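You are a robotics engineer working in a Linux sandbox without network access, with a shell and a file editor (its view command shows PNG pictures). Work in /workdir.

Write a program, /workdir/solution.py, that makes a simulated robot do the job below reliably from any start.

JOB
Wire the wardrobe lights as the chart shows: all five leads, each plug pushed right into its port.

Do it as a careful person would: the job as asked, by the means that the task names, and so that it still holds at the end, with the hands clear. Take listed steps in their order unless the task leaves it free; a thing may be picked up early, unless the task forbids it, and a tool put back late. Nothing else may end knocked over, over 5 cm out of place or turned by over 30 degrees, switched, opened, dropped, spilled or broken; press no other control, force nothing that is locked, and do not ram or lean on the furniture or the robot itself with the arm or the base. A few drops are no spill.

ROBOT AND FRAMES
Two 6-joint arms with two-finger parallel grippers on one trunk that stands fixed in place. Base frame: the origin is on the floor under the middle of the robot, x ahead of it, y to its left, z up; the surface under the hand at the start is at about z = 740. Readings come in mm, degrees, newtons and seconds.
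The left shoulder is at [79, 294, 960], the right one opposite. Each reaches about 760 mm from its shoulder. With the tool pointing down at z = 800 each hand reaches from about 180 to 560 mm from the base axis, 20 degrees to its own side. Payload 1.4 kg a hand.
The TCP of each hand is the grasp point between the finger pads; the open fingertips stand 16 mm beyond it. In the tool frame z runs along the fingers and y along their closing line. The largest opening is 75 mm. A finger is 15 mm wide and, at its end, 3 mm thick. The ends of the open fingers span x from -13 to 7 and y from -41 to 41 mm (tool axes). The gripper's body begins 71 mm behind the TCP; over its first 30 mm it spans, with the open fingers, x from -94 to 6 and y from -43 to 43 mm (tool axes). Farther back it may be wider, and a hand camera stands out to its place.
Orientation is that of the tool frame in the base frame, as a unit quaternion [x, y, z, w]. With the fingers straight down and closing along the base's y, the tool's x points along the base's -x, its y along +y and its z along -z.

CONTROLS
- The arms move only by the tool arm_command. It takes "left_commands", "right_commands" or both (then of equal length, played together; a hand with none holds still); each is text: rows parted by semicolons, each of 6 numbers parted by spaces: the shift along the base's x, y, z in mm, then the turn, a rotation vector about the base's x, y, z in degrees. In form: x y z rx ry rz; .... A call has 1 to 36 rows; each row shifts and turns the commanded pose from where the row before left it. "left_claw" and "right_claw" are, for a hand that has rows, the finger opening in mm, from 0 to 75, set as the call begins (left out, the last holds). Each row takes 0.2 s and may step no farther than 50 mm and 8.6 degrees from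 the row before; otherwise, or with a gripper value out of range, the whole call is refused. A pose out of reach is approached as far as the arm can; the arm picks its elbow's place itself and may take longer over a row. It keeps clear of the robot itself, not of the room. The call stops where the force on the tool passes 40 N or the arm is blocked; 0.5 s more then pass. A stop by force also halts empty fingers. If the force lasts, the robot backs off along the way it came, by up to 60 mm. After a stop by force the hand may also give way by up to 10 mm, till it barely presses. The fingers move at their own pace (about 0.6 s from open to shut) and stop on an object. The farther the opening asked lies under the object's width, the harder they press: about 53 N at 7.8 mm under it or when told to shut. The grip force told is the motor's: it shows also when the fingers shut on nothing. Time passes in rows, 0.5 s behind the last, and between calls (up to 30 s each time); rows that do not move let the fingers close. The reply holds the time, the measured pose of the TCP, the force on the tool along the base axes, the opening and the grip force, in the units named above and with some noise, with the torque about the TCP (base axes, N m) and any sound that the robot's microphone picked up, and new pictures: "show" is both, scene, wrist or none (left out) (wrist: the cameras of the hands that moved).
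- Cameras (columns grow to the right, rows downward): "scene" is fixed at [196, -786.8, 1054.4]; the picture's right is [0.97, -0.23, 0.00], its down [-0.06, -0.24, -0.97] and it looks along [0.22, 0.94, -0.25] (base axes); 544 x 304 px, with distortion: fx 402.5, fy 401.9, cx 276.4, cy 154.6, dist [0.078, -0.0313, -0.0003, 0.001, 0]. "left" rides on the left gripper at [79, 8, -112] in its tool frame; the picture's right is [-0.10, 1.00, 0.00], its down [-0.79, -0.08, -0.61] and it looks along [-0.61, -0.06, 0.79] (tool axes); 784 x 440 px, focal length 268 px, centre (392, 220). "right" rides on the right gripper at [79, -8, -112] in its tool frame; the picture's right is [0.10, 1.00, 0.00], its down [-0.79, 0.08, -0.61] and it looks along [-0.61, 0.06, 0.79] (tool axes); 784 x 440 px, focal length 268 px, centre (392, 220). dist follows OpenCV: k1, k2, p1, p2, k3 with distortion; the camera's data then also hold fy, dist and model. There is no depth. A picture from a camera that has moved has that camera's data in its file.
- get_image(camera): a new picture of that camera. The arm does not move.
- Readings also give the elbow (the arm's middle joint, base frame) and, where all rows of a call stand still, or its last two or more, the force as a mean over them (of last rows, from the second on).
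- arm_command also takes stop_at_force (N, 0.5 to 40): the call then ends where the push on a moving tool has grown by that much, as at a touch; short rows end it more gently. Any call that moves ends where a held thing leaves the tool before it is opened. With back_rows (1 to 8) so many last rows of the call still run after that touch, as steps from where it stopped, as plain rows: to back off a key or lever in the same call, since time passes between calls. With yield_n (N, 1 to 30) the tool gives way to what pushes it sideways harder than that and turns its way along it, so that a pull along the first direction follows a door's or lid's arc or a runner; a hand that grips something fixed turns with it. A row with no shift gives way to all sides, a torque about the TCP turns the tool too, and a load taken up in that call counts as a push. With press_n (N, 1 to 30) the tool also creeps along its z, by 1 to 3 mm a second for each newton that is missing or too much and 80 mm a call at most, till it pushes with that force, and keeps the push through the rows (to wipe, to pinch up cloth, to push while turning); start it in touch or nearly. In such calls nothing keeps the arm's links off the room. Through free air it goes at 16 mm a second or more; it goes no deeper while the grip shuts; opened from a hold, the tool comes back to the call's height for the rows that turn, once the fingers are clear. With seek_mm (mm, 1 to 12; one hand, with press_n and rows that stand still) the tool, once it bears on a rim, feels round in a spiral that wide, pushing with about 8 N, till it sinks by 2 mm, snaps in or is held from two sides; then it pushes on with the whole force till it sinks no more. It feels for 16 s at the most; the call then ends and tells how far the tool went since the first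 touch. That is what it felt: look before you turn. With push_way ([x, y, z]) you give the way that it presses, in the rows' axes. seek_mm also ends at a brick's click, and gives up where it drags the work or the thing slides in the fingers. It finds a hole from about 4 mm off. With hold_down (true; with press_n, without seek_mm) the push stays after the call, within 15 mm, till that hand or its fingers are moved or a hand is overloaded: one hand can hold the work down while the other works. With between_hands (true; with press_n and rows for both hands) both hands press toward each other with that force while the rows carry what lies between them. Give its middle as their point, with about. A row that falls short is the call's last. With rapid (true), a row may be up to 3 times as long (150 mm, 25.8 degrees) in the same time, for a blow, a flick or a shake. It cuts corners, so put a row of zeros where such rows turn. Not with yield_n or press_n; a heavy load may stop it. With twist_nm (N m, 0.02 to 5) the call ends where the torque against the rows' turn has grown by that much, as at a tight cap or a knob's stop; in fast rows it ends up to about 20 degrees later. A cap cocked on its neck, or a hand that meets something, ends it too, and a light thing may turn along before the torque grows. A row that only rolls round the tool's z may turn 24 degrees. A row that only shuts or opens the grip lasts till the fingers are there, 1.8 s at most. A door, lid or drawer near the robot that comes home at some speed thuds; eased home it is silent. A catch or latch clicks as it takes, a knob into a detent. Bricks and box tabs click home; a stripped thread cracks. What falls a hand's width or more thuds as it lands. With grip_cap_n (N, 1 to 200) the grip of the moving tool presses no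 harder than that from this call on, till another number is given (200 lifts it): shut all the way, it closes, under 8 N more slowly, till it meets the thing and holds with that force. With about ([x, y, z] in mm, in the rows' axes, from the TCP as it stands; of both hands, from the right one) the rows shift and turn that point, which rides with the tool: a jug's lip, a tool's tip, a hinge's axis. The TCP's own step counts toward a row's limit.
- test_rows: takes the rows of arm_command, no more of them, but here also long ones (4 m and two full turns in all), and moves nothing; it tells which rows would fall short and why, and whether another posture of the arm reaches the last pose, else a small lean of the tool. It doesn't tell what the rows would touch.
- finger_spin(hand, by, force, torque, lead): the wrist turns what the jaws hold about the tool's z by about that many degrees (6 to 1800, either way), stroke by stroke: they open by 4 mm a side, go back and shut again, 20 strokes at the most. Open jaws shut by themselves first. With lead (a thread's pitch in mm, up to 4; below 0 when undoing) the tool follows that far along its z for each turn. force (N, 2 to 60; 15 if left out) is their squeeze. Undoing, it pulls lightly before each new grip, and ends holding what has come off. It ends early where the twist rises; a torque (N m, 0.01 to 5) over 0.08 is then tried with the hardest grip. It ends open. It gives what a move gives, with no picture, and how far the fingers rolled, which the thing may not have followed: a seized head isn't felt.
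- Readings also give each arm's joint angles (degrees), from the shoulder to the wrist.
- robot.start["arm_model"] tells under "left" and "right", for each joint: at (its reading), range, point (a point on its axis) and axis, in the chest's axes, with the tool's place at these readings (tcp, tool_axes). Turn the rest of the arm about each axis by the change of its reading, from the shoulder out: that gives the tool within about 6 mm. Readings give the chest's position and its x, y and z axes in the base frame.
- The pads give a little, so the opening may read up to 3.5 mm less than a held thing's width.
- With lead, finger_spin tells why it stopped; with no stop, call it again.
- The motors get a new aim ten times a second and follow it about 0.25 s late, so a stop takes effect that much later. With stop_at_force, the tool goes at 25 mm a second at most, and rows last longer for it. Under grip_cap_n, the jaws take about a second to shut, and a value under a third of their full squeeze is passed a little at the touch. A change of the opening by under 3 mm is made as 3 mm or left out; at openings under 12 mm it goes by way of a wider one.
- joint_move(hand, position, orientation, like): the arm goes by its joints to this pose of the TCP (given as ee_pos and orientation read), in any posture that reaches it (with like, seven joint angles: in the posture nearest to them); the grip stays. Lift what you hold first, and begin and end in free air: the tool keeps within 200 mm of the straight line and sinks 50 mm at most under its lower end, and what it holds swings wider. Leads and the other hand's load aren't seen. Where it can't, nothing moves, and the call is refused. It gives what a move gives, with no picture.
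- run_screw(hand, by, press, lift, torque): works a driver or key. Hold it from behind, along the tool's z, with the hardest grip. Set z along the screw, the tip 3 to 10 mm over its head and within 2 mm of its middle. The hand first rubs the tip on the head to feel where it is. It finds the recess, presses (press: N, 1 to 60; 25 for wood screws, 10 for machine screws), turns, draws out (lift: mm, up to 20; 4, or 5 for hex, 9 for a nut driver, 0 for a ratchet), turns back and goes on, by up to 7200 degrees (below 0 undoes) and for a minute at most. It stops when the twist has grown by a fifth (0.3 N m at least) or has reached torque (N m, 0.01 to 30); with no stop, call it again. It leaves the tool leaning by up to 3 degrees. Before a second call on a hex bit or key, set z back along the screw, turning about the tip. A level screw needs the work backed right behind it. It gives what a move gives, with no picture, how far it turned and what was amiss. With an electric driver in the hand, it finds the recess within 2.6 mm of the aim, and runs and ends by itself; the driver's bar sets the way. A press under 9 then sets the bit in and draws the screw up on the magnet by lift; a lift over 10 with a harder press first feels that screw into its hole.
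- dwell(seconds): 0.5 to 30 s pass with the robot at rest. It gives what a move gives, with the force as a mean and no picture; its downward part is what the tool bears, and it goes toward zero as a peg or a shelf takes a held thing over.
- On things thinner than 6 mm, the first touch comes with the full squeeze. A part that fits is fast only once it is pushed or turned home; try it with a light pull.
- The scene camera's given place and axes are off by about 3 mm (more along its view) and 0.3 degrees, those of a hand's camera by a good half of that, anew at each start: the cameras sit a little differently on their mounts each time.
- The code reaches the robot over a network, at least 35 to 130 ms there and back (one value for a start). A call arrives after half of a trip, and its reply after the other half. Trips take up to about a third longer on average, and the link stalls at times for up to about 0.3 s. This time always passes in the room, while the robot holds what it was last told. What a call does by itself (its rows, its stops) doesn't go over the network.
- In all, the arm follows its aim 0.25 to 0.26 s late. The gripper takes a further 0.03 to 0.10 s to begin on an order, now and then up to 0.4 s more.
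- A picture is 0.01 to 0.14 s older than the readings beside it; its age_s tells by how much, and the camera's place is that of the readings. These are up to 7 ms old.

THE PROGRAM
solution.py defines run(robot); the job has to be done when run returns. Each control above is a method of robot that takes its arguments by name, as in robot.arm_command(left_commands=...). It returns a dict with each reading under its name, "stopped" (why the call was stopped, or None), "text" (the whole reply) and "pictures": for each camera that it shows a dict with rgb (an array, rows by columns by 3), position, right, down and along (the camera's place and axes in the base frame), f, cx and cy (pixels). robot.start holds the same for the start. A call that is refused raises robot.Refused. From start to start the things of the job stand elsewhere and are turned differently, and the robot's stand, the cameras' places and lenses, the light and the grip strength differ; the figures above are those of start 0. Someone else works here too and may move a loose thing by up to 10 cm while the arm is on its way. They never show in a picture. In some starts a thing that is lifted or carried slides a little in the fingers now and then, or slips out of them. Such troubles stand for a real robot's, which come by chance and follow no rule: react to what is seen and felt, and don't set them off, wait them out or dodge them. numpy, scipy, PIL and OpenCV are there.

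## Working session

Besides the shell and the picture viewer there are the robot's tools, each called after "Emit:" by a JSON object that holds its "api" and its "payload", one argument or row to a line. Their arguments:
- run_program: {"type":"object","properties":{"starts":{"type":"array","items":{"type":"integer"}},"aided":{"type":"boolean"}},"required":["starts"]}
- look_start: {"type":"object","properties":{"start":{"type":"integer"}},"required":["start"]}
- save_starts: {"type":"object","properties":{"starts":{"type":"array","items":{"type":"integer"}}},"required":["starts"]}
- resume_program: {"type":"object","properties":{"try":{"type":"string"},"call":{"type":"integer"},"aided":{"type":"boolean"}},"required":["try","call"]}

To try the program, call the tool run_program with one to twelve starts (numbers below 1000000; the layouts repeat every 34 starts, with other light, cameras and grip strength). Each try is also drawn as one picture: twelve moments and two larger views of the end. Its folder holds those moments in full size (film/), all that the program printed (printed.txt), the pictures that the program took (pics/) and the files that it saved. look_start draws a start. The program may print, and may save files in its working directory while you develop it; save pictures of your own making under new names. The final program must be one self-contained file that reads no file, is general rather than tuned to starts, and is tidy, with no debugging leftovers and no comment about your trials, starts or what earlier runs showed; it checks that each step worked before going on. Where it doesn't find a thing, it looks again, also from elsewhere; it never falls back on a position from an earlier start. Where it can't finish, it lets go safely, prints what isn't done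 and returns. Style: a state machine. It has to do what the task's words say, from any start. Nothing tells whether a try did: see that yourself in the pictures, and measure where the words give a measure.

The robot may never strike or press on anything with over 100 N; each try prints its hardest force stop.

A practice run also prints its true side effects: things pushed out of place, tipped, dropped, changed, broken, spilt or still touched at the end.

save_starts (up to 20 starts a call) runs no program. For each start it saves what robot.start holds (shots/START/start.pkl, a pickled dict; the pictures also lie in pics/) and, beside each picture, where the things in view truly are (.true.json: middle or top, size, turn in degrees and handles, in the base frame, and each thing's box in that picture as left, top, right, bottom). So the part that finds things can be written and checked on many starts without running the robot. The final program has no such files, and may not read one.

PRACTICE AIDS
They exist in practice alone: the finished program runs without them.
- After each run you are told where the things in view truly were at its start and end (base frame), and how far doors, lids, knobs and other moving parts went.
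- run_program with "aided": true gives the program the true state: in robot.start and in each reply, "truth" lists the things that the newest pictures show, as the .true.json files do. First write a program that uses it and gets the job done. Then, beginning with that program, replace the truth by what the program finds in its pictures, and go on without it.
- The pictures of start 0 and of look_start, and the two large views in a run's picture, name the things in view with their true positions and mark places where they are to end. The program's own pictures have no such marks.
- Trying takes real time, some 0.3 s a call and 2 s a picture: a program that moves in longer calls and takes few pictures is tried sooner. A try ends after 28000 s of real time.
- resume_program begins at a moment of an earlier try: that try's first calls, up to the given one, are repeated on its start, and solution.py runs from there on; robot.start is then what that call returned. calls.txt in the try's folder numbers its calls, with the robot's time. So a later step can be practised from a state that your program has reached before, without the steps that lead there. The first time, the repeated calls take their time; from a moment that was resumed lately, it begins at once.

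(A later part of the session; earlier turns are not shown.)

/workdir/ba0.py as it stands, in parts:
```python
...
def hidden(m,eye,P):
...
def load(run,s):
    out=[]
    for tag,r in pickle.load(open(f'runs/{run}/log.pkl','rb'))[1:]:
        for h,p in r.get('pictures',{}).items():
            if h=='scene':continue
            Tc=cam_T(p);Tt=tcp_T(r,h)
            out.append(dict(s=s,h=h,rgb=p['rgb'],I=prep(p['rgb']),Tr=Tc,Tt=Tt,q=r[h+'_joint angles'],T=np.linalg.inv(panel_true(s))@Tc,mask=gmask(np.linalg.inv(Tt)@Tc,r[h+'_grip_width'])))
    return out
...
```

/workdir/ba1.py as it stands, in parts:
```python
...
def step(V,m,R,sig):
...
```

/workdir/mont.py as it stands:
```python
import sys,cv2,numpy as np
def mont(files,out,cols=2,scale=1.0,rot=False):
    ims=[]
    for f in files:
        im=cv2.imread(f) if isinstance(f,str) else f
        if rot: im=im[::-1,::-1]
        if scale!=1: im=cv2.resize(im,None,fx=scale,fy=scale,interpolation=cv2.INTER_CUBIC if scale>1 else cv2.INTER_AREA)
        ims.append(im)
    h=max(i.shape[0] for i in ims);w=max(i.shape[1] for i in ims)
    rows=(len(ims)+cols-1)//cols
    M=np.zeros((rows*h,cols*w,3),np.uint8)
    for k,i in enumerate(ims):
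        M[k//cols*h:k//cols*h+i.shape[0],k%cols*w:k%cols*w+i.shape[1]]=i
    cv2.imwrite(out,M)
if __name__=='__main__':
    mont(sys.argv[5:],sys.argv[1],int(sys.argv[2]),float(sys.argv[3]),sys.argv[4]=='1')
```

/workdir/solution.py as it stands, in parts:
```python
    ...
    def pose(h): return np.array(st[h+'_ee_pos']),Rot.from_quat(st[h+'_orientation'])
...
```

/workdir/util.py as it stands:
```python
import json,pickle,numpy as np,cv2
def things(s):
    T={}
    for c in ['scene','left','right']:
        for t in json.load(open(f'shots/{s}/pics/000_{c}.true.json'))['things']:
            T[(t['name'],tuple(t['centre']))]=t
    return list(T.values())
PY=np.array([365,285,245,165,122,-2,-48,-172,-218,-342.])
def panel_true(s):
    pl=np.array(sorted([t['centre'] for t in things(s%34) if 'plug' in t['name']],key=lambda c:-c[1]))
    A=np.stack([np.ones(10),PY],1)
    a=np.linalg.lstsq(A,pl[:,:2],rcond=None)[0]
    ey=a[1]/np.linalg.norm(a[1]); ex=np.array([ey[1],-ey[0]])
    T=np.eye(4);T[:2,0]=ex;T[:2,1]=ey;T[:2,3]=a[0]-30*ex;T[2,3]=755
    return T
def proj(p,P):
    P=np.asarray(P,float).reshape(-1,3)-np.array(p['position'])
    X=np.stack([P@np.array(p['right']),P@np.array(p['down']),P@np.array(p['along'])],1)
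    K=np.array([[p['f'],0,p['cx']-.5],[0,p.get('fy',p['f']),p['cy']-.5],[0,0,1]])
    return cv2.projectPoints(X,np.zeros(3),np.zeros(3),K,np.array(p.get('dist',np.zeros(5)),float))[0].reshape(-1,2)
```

View /workdir/v/a.png

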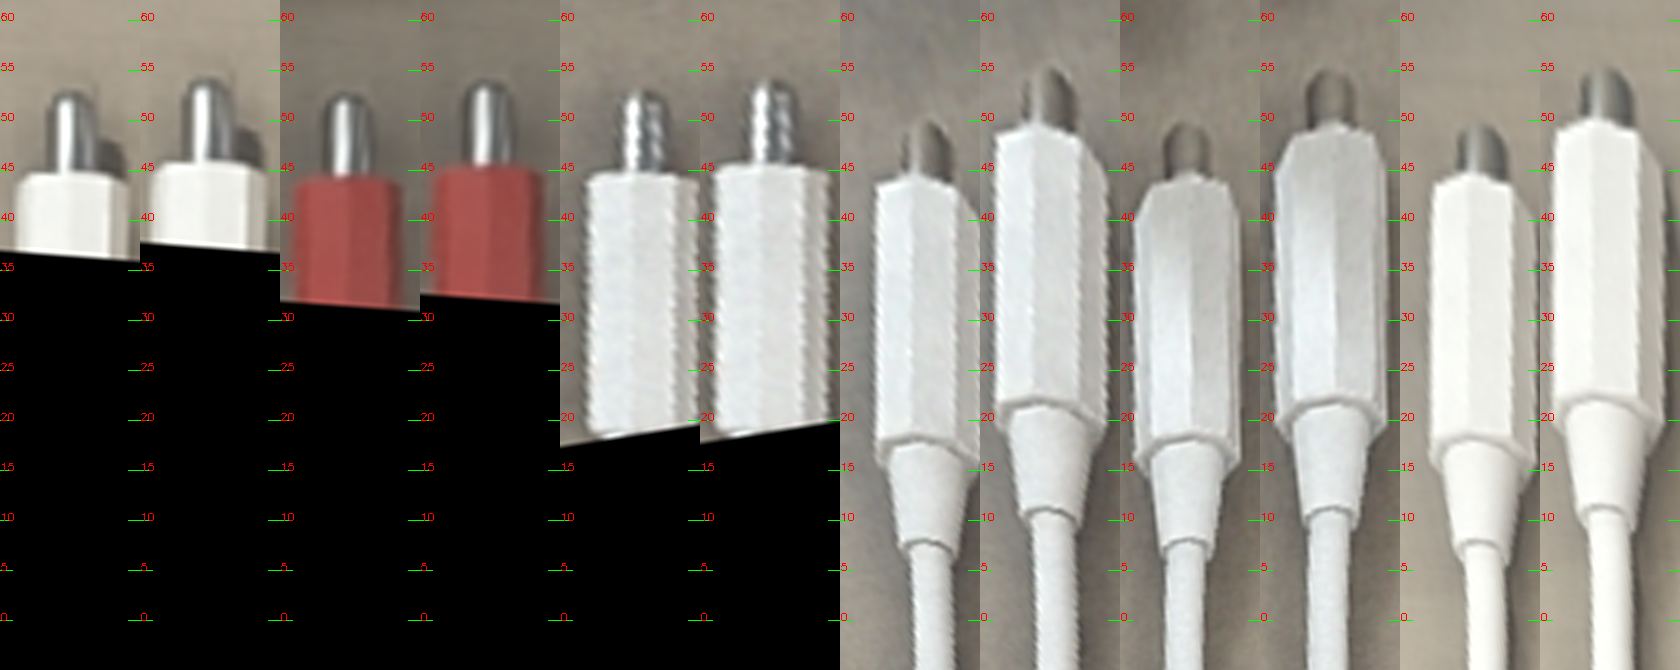

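View /workdir/v/b.png

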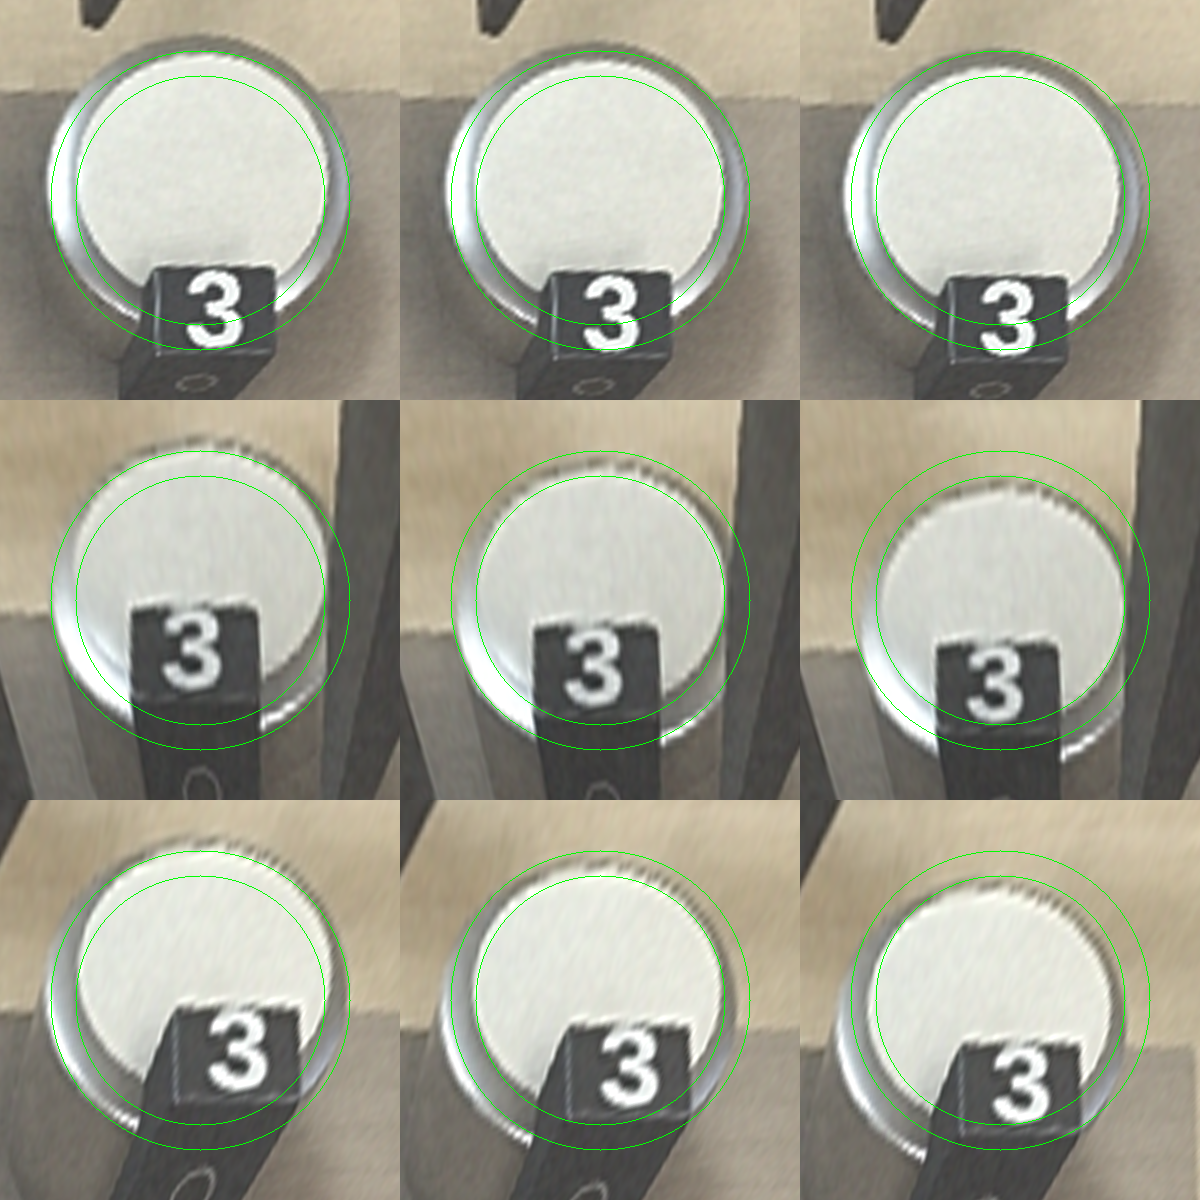

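```bash
cd /workdir; mkdir -p src; cat > src/10_geom.py <<'E'
import itertools

import cv2
import numpy as np
from scipy.spatial.transform import Rotation

# ----------------------------------------------------------------------------------------------
# The kit, in mm. Panel frame: x towards the port faces, y to the left, z up from the panel's top.
# ----------------------------------------------------------------------------------------------
FACE_X, PORT_Z, PORT_RADIUS = 90.0, 17.0, 2.8
PORT_Y = {"DRIVER OUT": 320.5, "SWITCH IN": 220.3, "SWITCH OUT": 180.2, "SPLITTER IN": 80.0,
          "SPLITTER 1": 40.0, "SPLITTER 2": 0.0, "SPLITTER 3": -40.0,
          "LIGHT 1": -140.0, "LIGHT 2": -235.0, "LIGHT 3": -330.0}
LIGHT_Y = [y for name, y in PORT_Y.items() if name.startswith("LIGHT")]
LENS_X, LENS_Z, LENS_RADIUS = 127.0, 22.5, 25.0
DARK, BLUE, BRIGHT, RED = range(4)      # how a thing stands out from what is around it
HOUSINGS = [((FACE_X, 290.5, 0), (149.7, 380.4, 30.5), DARK),
            ((FACE_X, 157.7, 0), (129.6, 242.7, 30.7), BLUE),
            ((FACE_X, -62.3, 0), (134.7, 102.5, 30.7), BLUE)]
HOUSINGS += [((FACE_X, y - 12, 0), (108.0, y + 12, 29.3), DARK) for y in LIGHT_Y]
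BEVEL = 1.5
PANEL_HALF = np.array([160.0, 400.0])
PANEL_TOP = 755.0                       # in the base frame


def frame(rotation=np.eye(3), origin=(0, 0, 0)):
    result = np.eye(4)
    result[:3, :3], result[:3, 3] = rotation, origin
    return result


def turn(axis, degrees):
    return Rotation.from_euler(axis, degrees, degrees=True).as_matrix()


def nudge(step):
    """The frame for a shift (mm) and a rotation vector (rad)."""
    return frame(Rotation.from_rotvec(step[3:]).as_matrix(), step[:3])


def inverse(pose):
    return frame(pose[:3, :3].T, -pose[:3, :3].T @ pose[:3, 3])


def apply(pose, points):
    return np.asarray(points, float) @ pose[:3, :3].T + pose[:3, 3]


def unit(vectors):
    return vectors / (np.linalg.norm(vectors, axis=-1, keepdims=True) + 1e-12)


def difference(goal, pose):
    """Shift (mm) and rotation vector (degrees) that take pose to goal, in their common axes."""
    spin = Rotation.from_matrix(goal[:3, :3] @ pose[:3, :3].T).as_rotvec(degrees=True)
    return np.r_[goal[:3, 3] - pose[:3, 3], spin]


def shifted(pose, step):
    """The pose after a step as difference() gives it."""
    spin = Rotation.from_rotvec(step[3:], degrees=True).as_matrix()
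    return frame(spin @ pose[:3, :3], pose[:3, 3] + step[:3])
E
cat > src/20_vision.py <<'E'
# ----------------------------------------------------------------------------------------------
# Pictures, and fitting outlines to them
# ----------------------------------------------------------------------------------------------
# Convex parts of one finger in the tool frame, y counted outward from its pad.
FINGER_PARTS = [[(7, 0, 15), (6, 3, 15), (-9, 0, 16), (-9, 3, 16), (4, 0, -25), (2, 15, -20),
                 (-18, 0, -25), (-18, 15, -20)],
                [(4, 0, -25), (2, 15, -20), (-18, 0, -25), (-18, 15, -20), (-2, 0, -62),
                 (-2, 29, -60), (-32, 0, -62), (-32, 29, -60)]]
PALM = [(x, y, z) for x in (-94, 0) for y in (-43, 43) for z in (-66, -100)]


class View:
    """A hand camera's picture. pose is the camera's frame in the panel frame."""

    def __init__(self, picture, tool, opening):
        self.rgb = np.ascontiguousarray(picture["rgb"]).astype(np.float32)
        self.focal = picture["f"]
        self.centre = np.array([picture["cx"], picture["cy"]]) - 0.5
        self.size = np.array(self.rgb.shape[1::-1])
        axes = np.stack([picture["right"], picture["down"], picture["along"]], 1)
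        self.read = frame(Rotation.from_matrix(axes).as_matrix(), picture["position"])
        self.mount = inverse(tool) @ self.read
        self.pose = None
        red, green, blue = cv2.split(cv2.GaussianBlur(self.rgb, (0, 0), 0.6))
        grey = (red + green + blue) / 3
        self.grey = grey
        # Each of these rises on the way out of a thing of its kind.
        self.channels = cv2.merge([grey, 1.5 * (red - blue), -grey, green - red])
        self.gripper = self.gripper_mask(opening)

    def pixels(self, local):
        return local[..., :2] / np.maximum(local[..., 2:], 1.0) * self.focal + self.centre

    def project(self, points, pose=None):
        return self.pixels(apply(inverse(self.pose if pose is None else pose), points))

    def gripper_mask(self, opening):
        mask = np.zeros(self.grey.shape, np.uint8)
        parts = [np.array(PALM, float)]
        parts += [(np.array(part) + (0, opening / 2, 0)) * (1, side, 1)
                  for part in FINGER_PARTS for side in (1, -1)]
        for part in parts:
            hull = cv2.convexHull(self.project(part, self.mount).round().astype(np.int32))
            cv2.fillConvexPoly(mask, hull, 1)
        return cv2.dilate(mask, np.ones((9, 9), np.uint8))

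    def sees(self, pixels, margin=3):
        inside = np.all((pixels > margin) & (pixels < self.size - 1 - margin), -1)
        return inside & (sample(self.gripper, pixels, cv2.INTER_NEAREST) == 0)


def sample(image, pixels, how=cv2.INTER_LINEAR):
    where = np.ascontiguousarray(pixels, np.float32)
    flat = where.reshape(-1, where.shape[-2], 2) if where.ndim > 2 else where[None]
    values = cv2.remap(image, flat, None, how, borderMode=cv2.BORDER_REPLICATE)
    return values.reshape(where.shape[:-1] + image.shape[2:])


class Outline:
    """Points on a model's outline, with the way along it, the way out of it, and its kind."""

    def __init__(self):
        self.parts = []

    def add(self, points, along, outward, kind):
        count = len(points)
        self.parts.append(np.c_[points, np.broadcast_to(along, (count, 3)),
                                np.broadcast_to(outward, (count, 3)), np.full(count, kind)])

    def line(self, start, end, outward, kind, spacing=1.0):
        start, end = np.asarray(start, float), np.asarray(end, float)
        count = max(2, int(np.linalg.norm(end - start) / spacing))
        share = (np.arange(count)[:, None] + 0.5) / count
        self.add(start + share * (end - start), unit(end - start), outward, kind)

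    def circle(self, centre, first, second, radius, kind, count):
        angle = np.arange(count)[:, None] * 2 * np.pi / count
        outward = np.cos(angle) * first + np.sin(angle) * second
        self.add(centre + radius * outward, np.cos(angle) * second - np.sin(angle) * first,
                 outward, kind)

    def seen(self, view, camera, gap, hidden=None):
        """Points, picture normals and kinds of the visible part, thinned to one per gap pixels."""
        data = np.concatenate(self.parts)
        points, kinds = data[:, :3], data[:, 9].astype(int)
        pixels = view.project(points, camera)
        along = unit(view.project(points + 0.2 * data[:, 3:6], camera) - pixels)
        normals = along[:, ::-1] * (1, -1)
        outward = view.project(points + 0.2 * data[:, 6:9], camera) - pixels
        normals *= np.sign(np.sum(normals * outward, 1, keepdims=True))
        travelled = np.cumsum(np.r_[gap, np.linalg.norm(np.diff(pixels, axis=0), axis=1)]) // gap
        keep = (np.diff(travelled, prepend=0) > 0) & view.sees(pixels)
        if hidden is not None:
            keep[keep] = ~hidden(points[keep], camera[:3, 3])
        return points[keep], normals[keep], kinds[keep]


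def behind_housings(points, eye):
    boxes = [(low, high) for low, high, _ in HOUSINGS]
    boxes += [((LENS_X - 27, y - 29, 0), (LENS_X + 27, y + 29, LENS_Z - 1)) for y in LIGHT_Y]
    low, high = np.array(boxes, float).transpose(1, 0, 2)[:, :, None]
    rays = eye - points + 1e-9
    first, second = (low + 0.8 - points) / rays, (high - 0.8 - points) / rays
    enter, leave = np.minimum(first, second).max(2), np.maximum(first, second).min(2)
    return np.any(leave > np.maximum(enter, 0), 0)


def panel_outline(eye):
    outline = Outline()
    x, y, z = np.eye(3)
    for low, high, kind in HOUSINGS:
        corners = np.array([low, high], float)
        for axis, i, j in itertools.product(range(3), (0, 1), (0, 1)):
            a, b = [k for k in range(3) if k != axis]
            start = corners[0].copy()
            start[a], start[b] = corners[i, a], corners[j, b]
            first, second = (2 * i - 1) * np.eye(3)[a], (2 * j - 1) * np.eye(3)[b]
            if (first @ (eye - start) > 0) == (second @ (eye - start) > 0):
                continue
            along = np.eye(3)[axis]
            outward = unit(np.cross(along, eye - start))
            outward *= np.sign(outward @ (first + second))
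            if second[2] >= 0:
                start += BEVEL * (outward - first - second)
            length = corners[1, axis] - corners[0, axis]
            outline.line(start + 2 * along, start + (length - 2) * along, outward, kind)
    for side in LIGHT_Y:
        outline.circle(np.array([LENS_X, side, LENS_Z]), x, y, LENS_RADIUS, BRIGHT, 120)
    for side in PORT_Y.values():
        outline.circle(np.array([FACE_X, side, PORT_Z]), y, z, PORT_RADIUS, DARK, 24)
    back, left = PANEL_HALF
    outline.line((back, -left, 0), (back, left, 0), x, DARK, 6)
    for side in (1, -1):
        outline.line((0, side * left, 0), (back, side * left, 0), side * y, DARK, 6)
    return outline


def find_edges(view, pixels, normals, kinds, reach):
    """For each point the offset (px) along its normal to the likeliest edge, and its weight."""
    steps = np.arange(-2 * reach - 1, 2 * reach + 1.1, 0.5)
    line = pixels[:, None] + steps[:, None] * normals[:, None]
    along = (normals[:, ::-1] * (1, -1))[:, None]
    index = np.arange(len(pixels))
    profile = sum(sample(view.channels, line + k * along) for k in (-1, 0, 1))[index, :, kinds] / 3
    slope, steps = profile[:, 2:] - profile[:, :-2], steps[1:-1]
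    before, middle, after = slope[:, :-2], slope[:, 1:-1], slope[:, 2:]
    peak = (middle >= before) & (middle > after) & (middle > 1.5)
    merit = peak * middle / (np.abs(middle) + 12) * np.exp(-0.5 * (steps[1:-1] / reach) ** 2)
    best = merit.argmax(1)
    before, middle, after = before[index, best], middle[index, best], after[index, best]
    offset = steps[1:-1][best] + 0.25 * (before - after) / np.minimum(before - 2 * middle + after, -1e-6)
    found = merit[index, best] > 0
    return np.where(found, offset, 0), np.where(found, middle / (np.abs(middle) + 4), 0)


def fit_outline(view, seen, start, freedom, reaches):
    """Moves a model so that its outline lies on the picture's edges.

    start is the model's frame in the camera's, freedom a 6 x n matrix whose columns are the likely
    nudges to it, and seen(camera) its visible outline. Returns the new frame, the share of the
    outline that lies on an edge, and the number of points.
    """
    amounts = np.zeros(freedom.shape[1])
    share, count = 0.0, 0
    for reach in reaches:
        placed = start @ nudge(freedom @ amounts)
        points, normals, kinds = seen(inverse(placed))
        count = len(points)
        if count < 8:
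            return start, 0.0, count
        pixels = view.pixels(apply(placed, points))
        offset, weight = find_edges(view, pixels, normals, kinds, reach)

        def across(trial):
            moved = view.pixels(apply(start @ nudge(freedom @ trial), points))
            return np.sum((moved - pixels) * normals, 1)

        slopes = np.stack([across(amounts + step) for step in 0.01 * np.eye(len(amounts))], 1) / 0.01
        change = np.zeros_like(amounts)
        for tolerance in (reach, reach / 2, reach / 3, reach / 3):
            trust = weight / (1 + ((offset - slopes @ change) / tolerance) ** 2) ** 2 / reach
            normal = slopes.T @ (trust[:, None] * slopes) + np.eye(len(amounts))
            change = np.linalg.solve(normal, slopes.T @ (trust * offset) - amounts)
        amounts += change
        share = np.mean(weight * (np.abs(offset - slopes @ change) < 0.9))
    return start @ nudge(freedom @ amounts), share, count


def edge_support(view, pixels, normals, kinds, blur):
    """How well each of many placements (first axis of pixels) of an outline meets edges."""
    smooth = cv2.GaussianBlur(view.channels, (0, 0), blur)
    slope_x, slope_y = (cv2.Sobel(smooth, cv2.CV_32F, *order) * (blur / 8) for order in ((1, 0), (0, 1)))
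    column, row = np.moveaxis(np.clip(pixels + 0.5, 0, view.size - 1).astype(int), -1, 0)
    gx, gy = slope_x[row, column, kinds], slope_y[row, column, kinds]
    outward = gx * normals[..., 0] + gy * normals[..., 1]
    outward -= 0.5 * np.abs(gx * normals[..., 1] - gy * normals[..., 0])
    support = np.maximum(outward, 0) / (np.abs(outward) + 4)
    return np.mean(support * (view.gripper[row, column] == 0), -1)


WRIST = np.array([0, 0, -190.0])        # in the tool frame; the hand's play turns it about here
GOOD_FIT = 0.33


def locate_camera(view, guess, doubt):
    """Fits the panel to the picture, from a camera pose that is off by up to doubt degrees.

    Returns the camera's pose and the share of the panel's outline that was found.
    """
    def seen(camera):
        return panel_outline(camera[:3, 3]).seen(view, camera, 3.0, behind_housings)

    points, normals, kinds = seen(guess)
    if len(points) < 60:
        return guess, 0.0
    pivot = frame(view.mount[:3, :3].T, apply(inverse(view.mount), WRIST))
    grid = np.arange(-int(doubt / 0.6), int(doubt / 0.6) + 1) * 0.6
    spins = np.array(list(itertools.product(grid, grid, grid[len(grid) // 2 % 2::2])))
    turned = np.tile(np.eye(4), (len(spins), 1, 1))
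    turned[:, :3, :3] = Rotation.from_rotvec(spins, degrees=True).as_matrix()
    cameras = guess @ pivot @ turned @ inverse(pivot)
    few = slice(None, None, max(1, len(points) // 200))
    local = (points[few] - cameras[:, None, :3, 3]) @ cameras[:, :3, :3]
    support = edge_support(view, view.pixels(local), normals[few], kinds[few], 2.5)
    results = []
    for _ in range(3):
        best = support.argmax()
        support[np.linalg.norm(spins - spins[best], axis=1) < 1.7] = -1
        about_eye = np.diag([8.0, 8, 8, 0.04, 0.04, 0.04])
        about_eye[:3, 3:] = 0.04 * np.cross(cameras[best, :3, 3], np.eye(3)).T
        placed, share, _ = fit_outline(view, seen, inverse(cameras[best]), about_eye, (7, 5, 4, 3, 2, 1.5))
        results.append((inverse(placed), share))
        if share > 1.5 * GOOD_FIT:
            break
    return max(results, key=lambda result: result[1])
E
cat > build.sh <<'E'
#!/bin/bash
# joins the parts: build.sh out part...
out=$1; shift
python3 - "$out" "$@" <<'P'
import sys
open(sys.argv[1],'w').write('\n\n\n'.join(open(f).read().strip('\n') for f in sys.argv[2:])+'\n')
P
E
chmod +x build.sh; ./build.sh lib.py src/10_geom.py src/20_vision.py
cat > dev.py <<'E'
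from lib import *
import lib,pickle,time
from util import panel_true
from mont import mont
def tcp(r,h): return frame(Rotation.from_quat(r[h+'_orientation']).as_matrix(),r[h+'_ee_pos'])
def views(run):
    for tag,r in pickle.load(open(f'runs/{run}/log.pkl','rb'))[1:]:
        for h,p in r.get('pictures',{}).items():
            if h!='scene': yield h,r,View(p,tcp(r,h),r[h+'_grip_width'])
def draw(v,pts=(),s=2,panel=True):
    im=cv2.resize(v.rgb[...,::-1].astype(np.uint8),None,fx=s,fy=s,interpolation=cv2.INTER_CUBIC)
    cs,_=cv2.findContours(v.gripper,0,1);cv2.drawContours(im,[c*s for c in cs],-1,(255,0,255),1)
    L=[(v.project(panel_outline(v.pose[:3,3]).seen(v,v.pose,4,behind_housings)[0]),(0,255,0))] if panel else []
    for uv,c in L+list(pts):
        for u in uv: cv2.circle(im,tuple((((u+.5)*s-.5)*16).astype(int)),12,c,-1,cv2.LINE_AA,4)
    return im[::-1,::-1].copy()
E
cat > t1.py <<'E'
from dev import *
np.set_printoptions(suppress=True,linewidth=200)
out=[];ims=[]
for run,s in[('005_start0',0),('005_start1',1),('005_start14',14)]:
    P=inverse(panel_true(s))
    for h,r,v in views(run):
        t=time.time();v.pose,sh=locate_camera(v,P@v.read,7);t=time.time()-t
        true=inverse(P)@v.pose@inverse(v.mount);rd=tcp(r,h)
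        print(s,h,'%.2f %.1fs'%(sh,t),difference(true,rd).round(1),r[h+'_joint angles'])
        out.append((s,h,r[h+'_joint angles'],true,rd,sh));ims.append(draw(v))
pickle.dump(out,open('err.pkl','wb'))
mont([ims[k][100:700] for k in(2,14,19)],'v/a.png',1)
E
python3 t1.py
```

```text
0 left 0.71 0.3s [-0.8  0.8  0.1 -1.2 -1.   0.7] [25.6, -1.4, 0.0, 117.9, 41.1, 100.2, 23.5]
0 left 0.74 0.1s [-0.1 -0.4  1.6 -0.8 -1.2  0.7] [-6.8, 5.0, 0.0, 130.3, 19.6, 87.4, -6.2]
0 left 0.72 0.2s [-0.1  1.   2.1 -0.8 -0.8  1. ] [-6.7, 18.5, 0.0, 128.8, 8.3, 87.3, -6.1]
0 left 0.70 0.2s [-0.1  1.1  1.5 -1.  -1.   0.8] [12.6, 19.4, 0.0, 127.0, 8.6, 94.9, 11.5]
0 left 0.64 0.1s [-0.1  0.2  1.1 -1.  -1.   0.9] [14.9, 21.4, 0.0, 123.8, 15.0, 105.5, 37.1]
0 left 0.63 0.2s [ 0.2  0.3  0.8 -0.9 -0.7  0.6] [11.2, 20.5, 0.0, 126.7, 9.0, 84.6, -12.6]
0 left 0.61 0.1s [-0.   1.   0.2 -1.1 -0.8  0.8] [31.1, 27.8, 0.0, 113.8, 16.2, 102.2, 28.3]
0 left 0.56 0.1s [-0.2  1.  -0.6 -1.  -0.8  0.8] [38.5, 34.0, 0.0, 103.1, 22.2, 104.8, 35.3]
0 left 0.67 0.2s [ 0.9 -0.7 -0.1 -0.9 -0.3  0.7] [23.5, 36.5, 0.0, 78.0, 56.1, 94.2, 23.2]
0 left 0.70 0.2s [ 1.8 -0.3 -0.4 -0.8 -0.5  0.8] [-0.7, 29.5, 0.0, 90.3, 51.2, 90.2, -0.6]
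0 right 0.74 0.2s [ -0.8 -12.6  -3.9  -2.4   3.    3.1] [34.5, 3.5, 0.0, 113.0, 42.6, 103.5, 31.8]
0 right 0.79 0.2s [-2.4 -7.2 -3.5 -1.4  3.2  3.3] [19.0, 7.8, 0.0, 127.0, 20.9, 98.3, 17.3]
0 right 0.71 0.3s [-2.2 -1.5 -3.3 -0.   2.7  3.3] [-0.4, 17.5, 0.0, 129.9, 8.0, 90.3, -0.2]
0 right 0.76 0.1s [-1.9 -8.6 -3.6 -1.2  2.9  3. ] [16.2, 19.9, 0.0, 126.2, 9.1, 96.6, 14.7]
0 right 0.66 0.2s [-1.  -6.9 -3.7 -1.1  2.4  3.3] [14.3, 20.1, 0.0, 126.1, 8.9, 86.1, -9.7]
0 right 0.74 0.2s [-2.7 -7.8 -2.6 -1.1  3.7  3. ] [17.9, 22.1, 0.0, 122.5, 16.2, 106.5, 39.7]
0 right 0.75 0.2s [ -0.3 -13.6  -4.2  -2.2   2.8   3.1] [30.3, 27.0, 0.0, 115.1, 16.1, 103.2, 29.0]
0 right 0.68 0.1s [  2.1 -17.3  -5.5  -3.2   2.5   3.1] [43.7, 40.3, 0.0, 91.8, 28.6, 106.7, 40.8]
0 right 0.68 0.2s [  1.3 -10.5  -1.1  -1.4   3.9   3.3] [29.7, 41.7, 0.0, 69.1, 60.0, 95.5, 29.3]
0 right 0.68 0.2s [ 0.2 -5.5 -1.   0.2  4.   3.3] [11.1, 30.7, 0.0, 88.5, 51.6, 92.5, 10.9]
1 left 0.79 0.2s [-3.4  0.9  2.4  0.1 -0.8 -1.1] [24.2, 19.2, 0.0, 94.1, 44.4, 99.7, 22.0]
1 left 0.79 0.1s [-3.3 -0.3  3.1  0.4 -0.9 -1.2] [0.5, 23.1, 0.0, 107.0, 24.6, 90.6, 0.6]
1 left 0.80 0.3s [-3.  -0.4  3.4  0.5 -0.5 -1.1] [0.4, 34.0, 0.0, 103.5, 18.0, 90.4, 0.3]
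1 left 0.68 0.2s [-2.8  1.1  2.8  0.3 -0.5 -1. ] [14.9, 36.7, 0.0, 98.9, 19.7, 95.9, 13.4]
1 left 0.69 0.1s [-2.2 -0.4  2.7  0.3 -0.4 -1. ] [16.4, 39.0, 0.0, 94.1, 27.3, 105.9, 38.3]
1 left 0.68 0.2s [-2.9  1.3  1.9  0.3 -0.8 -1.2] [13.5, 38.1, 0.0, 98.1, 19.9, 85.6, -10.4]
1 left 0.66 0.1s [-2.9  1.   1.3  0.2 -0.8 -1. ] [29.2, 46.3, 0.0, 81.2, 29.7, 101.5, 26.4]
1 left 0.63 0.1s [-2.5  1.   0.7  0.2 -0.7 -1. ] [35.2, 54.3, 0.0, 66.0, 38.3, 103.8, 32.3]
1 left 0.73 0.2s [ 0.2 -2.9  5.  -0.2 -1.2 -1.2] [25.5, 69.7, 0.0, 18.7, 78.3, 95.9, 25.3]
1 left 0.79 0.2s [-1.9 -0.5  1.6  0.1 -0.5 -1.2] [5.7, 48.5, 0.0, 62.8, 56.8, 91.6, 5.9]
1 right 0.70 0.2s [ 2.8 -1.3 -1.4 -1.3  0.3 -2.1] [21.4, 17.0, 0.0, 96.7, 42.6, 98.6, 19.6]
1 right 0.70 0.2s [ 2.2  1.7 -1.2 -1.   0.6 -1.9] [9.1, 23.9, 0.0, 105.2, 25.6, 94.2, 8.5]
1 right 0.65 0.2s [ 1.6  4.1 -1.7 -0.7  0.9 -2.1] [-5.7, 34.4, 0.0, 102.6, 18.4, 87.8, -4.9]
1 right 0.69 0.2s [ 2.4  0.3 -1.5 -1.1  0.7 -2.2] [7.1, 34.6, 0.0, 102.3, 18.2, 92.7, 6.4]
1 right 0.61 0.2s [ 1.3  2.9 -2.3 -1.1  0.7 -2. ] [5.9, 35.2, 0.0, 101.2, 19.6, 82.3, -17.0]
1 right 0.68 0.2s [ 3.5 -0.9 -1.  -1.2  0.4 -2.1] [8.9, 36.2, 0.0, 99.2, 22.9, 103.5, 31.3]
1 right 0.64 0.2s [ 3.6 -2.2 -2.1 -1.3  0.2 -2.1] [19.6, 39.0, 0.0, 94.8, 22.6, 98.5, 18.5]
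1 right 0.57 0.1s [ 4.4 -2.6 -3.2 -1.6 -0.2 -1.9] [32.9, 50.5, 0.0, 72.9, 34.7, 103.0, 30.4]
1 right 0.63 0.2s [ -2.9  -1.7 -11.4  -2.7   2.3  -1.7] [22.4, 67.7, 0.0, 21.7, 79.0, 94.9, 22.4]
1 right 0.66 0.2s [ 2.9  2.5 -2.9 -1.6  1.3 -1.7] [5.6, 51.5, 0.0, 55.6, 62.7, 91.4, 5.8]
14 left 0.75 0.2s [ 1.1  3.  -2.2  1.2  0.6 -0.8] [40.9, 46.9, 0.0, 49.7, 63.6, 105.6, 37.9]
14 left 0.78 0.1s [-1.1 -0.4 -1.8  1.   0.8 -0.8] [22.2, 34.7, 0.0, 91.2, 31.7, 99.5, 20.5]
14 left 0.76 0.2s [-1.3 -0.6 -1.   1.   1.1 -0.8] [20.7, 43.2, 0.0, 87.0, 26.4, 98.9, 19.3]
14 left 0.62 0.2s [ 0.5  2.9 -2.   1.2  1.1 -0.7] [32.4, 54.6, 0.0, 65.3, 38.2, 102.7, 29.6]
14 left 0.66 0.1s [ 1.5  1.5 -2.2  1.3  1.2 -0.7] [33.2, 60.4, 0.0, 53.6, 51.7, 110.4, 55.5]
14 left 0.60 0.2s [-0.9  2.6 -3.9  1.1  0.8 -1. ] [31.2, 54.6, 0.0, 68.2, 33.3, 92.8, 5.7]
14 left 0.63 0.1s [-3.   7.5 -9.3  1.9  1.6 -0.8] [39.3, 78.1, 0.0, 19.3, 60.7, 102.5, 29.9]
14 left 0.62 0.2s [ 0.2  5.1 -4.5  1.3  0.8 -0.8] [39.5, 78.0, 0.0, 21.5, 59.3, 102.9, 29.9]
14 left 0.64 0.1s [-0.8  4.3 -3.8  1.3  0.7 -0.8] [39.3, 78.0, 0.0, 19.1, 61.0, 102.9, 29.9]
14 left 0.74 0.1s [-1.3  0.8 -1.8  1.   1.1 -0.8] [22.2, 46.5, 0.0, 83.1, 27.4, 96.5, 14.0]
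14 right 0.76 0.2s [-0.5  1.   1.2 -0.8 -0.  -0. ] [-3.6, 15.4, 0.0, 99.3, 41.0, 88.4, -3.4]
14 right 0.78 0.1s [-0.2  3.6  0.7 -0.8  0.1  0.2] [-14.0, 29.8, 0.0, 97.1, 29.3, 84.4, -12.6]
14 right 0.73 0.2s [ 0.2  4.6 -0.8 -0.6 -0.1  0.2] [-25.1, 46.7, 0.0, 80.4, 29.4, 80.0, -22.6]
14 right 0.74 0.1s [-0.2  1.7 -0.2 -0.8  0.1 -0.1] [-14.4, 41.4, 0.0, 92.1, 22.9, 83.7, -13.3]
14 right 0.67 0.1s [ 0.2  2.8 -0.6 -0.8 -0.3  0.3] [-15.1, 42.2, 0.0, 88.6, 29.1, 74.5, -37.0]
14 right 0.70 0.2s [ 0.7  2.6 -0.3 -0.8  0.1  0.1] [-12.3, 41.6, 0.0, 92.4, 22.0, 95.2, 11.3]
14 right 0.70 0.2s [ 0.   0.6 -0.4 -0.9 -0.1 -0. ] [-1.5, 39.2, 0.0, 96.3, 20.5, 89.8, -0.5]
14 right 0.64 0.2s [ 0.7  0.  -0.2 -1.  -0.5  0.1] [13.9, 40.6, 0.0, 92.3, 22.4, 95.4, 12.6]
14 right 0.66 0.1s [ 2.7  3.4  0.1 -1.   0.4  0.5] [3.3, 61.3, 0.0, 33.0, 75.2, 90.9, 3.6]
14 right 0.66 0.2s [ 3.9  3.3  0.1 -0.7  1.   0.5] [-10.5, 69.9, 0.0, 15.5, 83.9, 88.6, -10.0]
```

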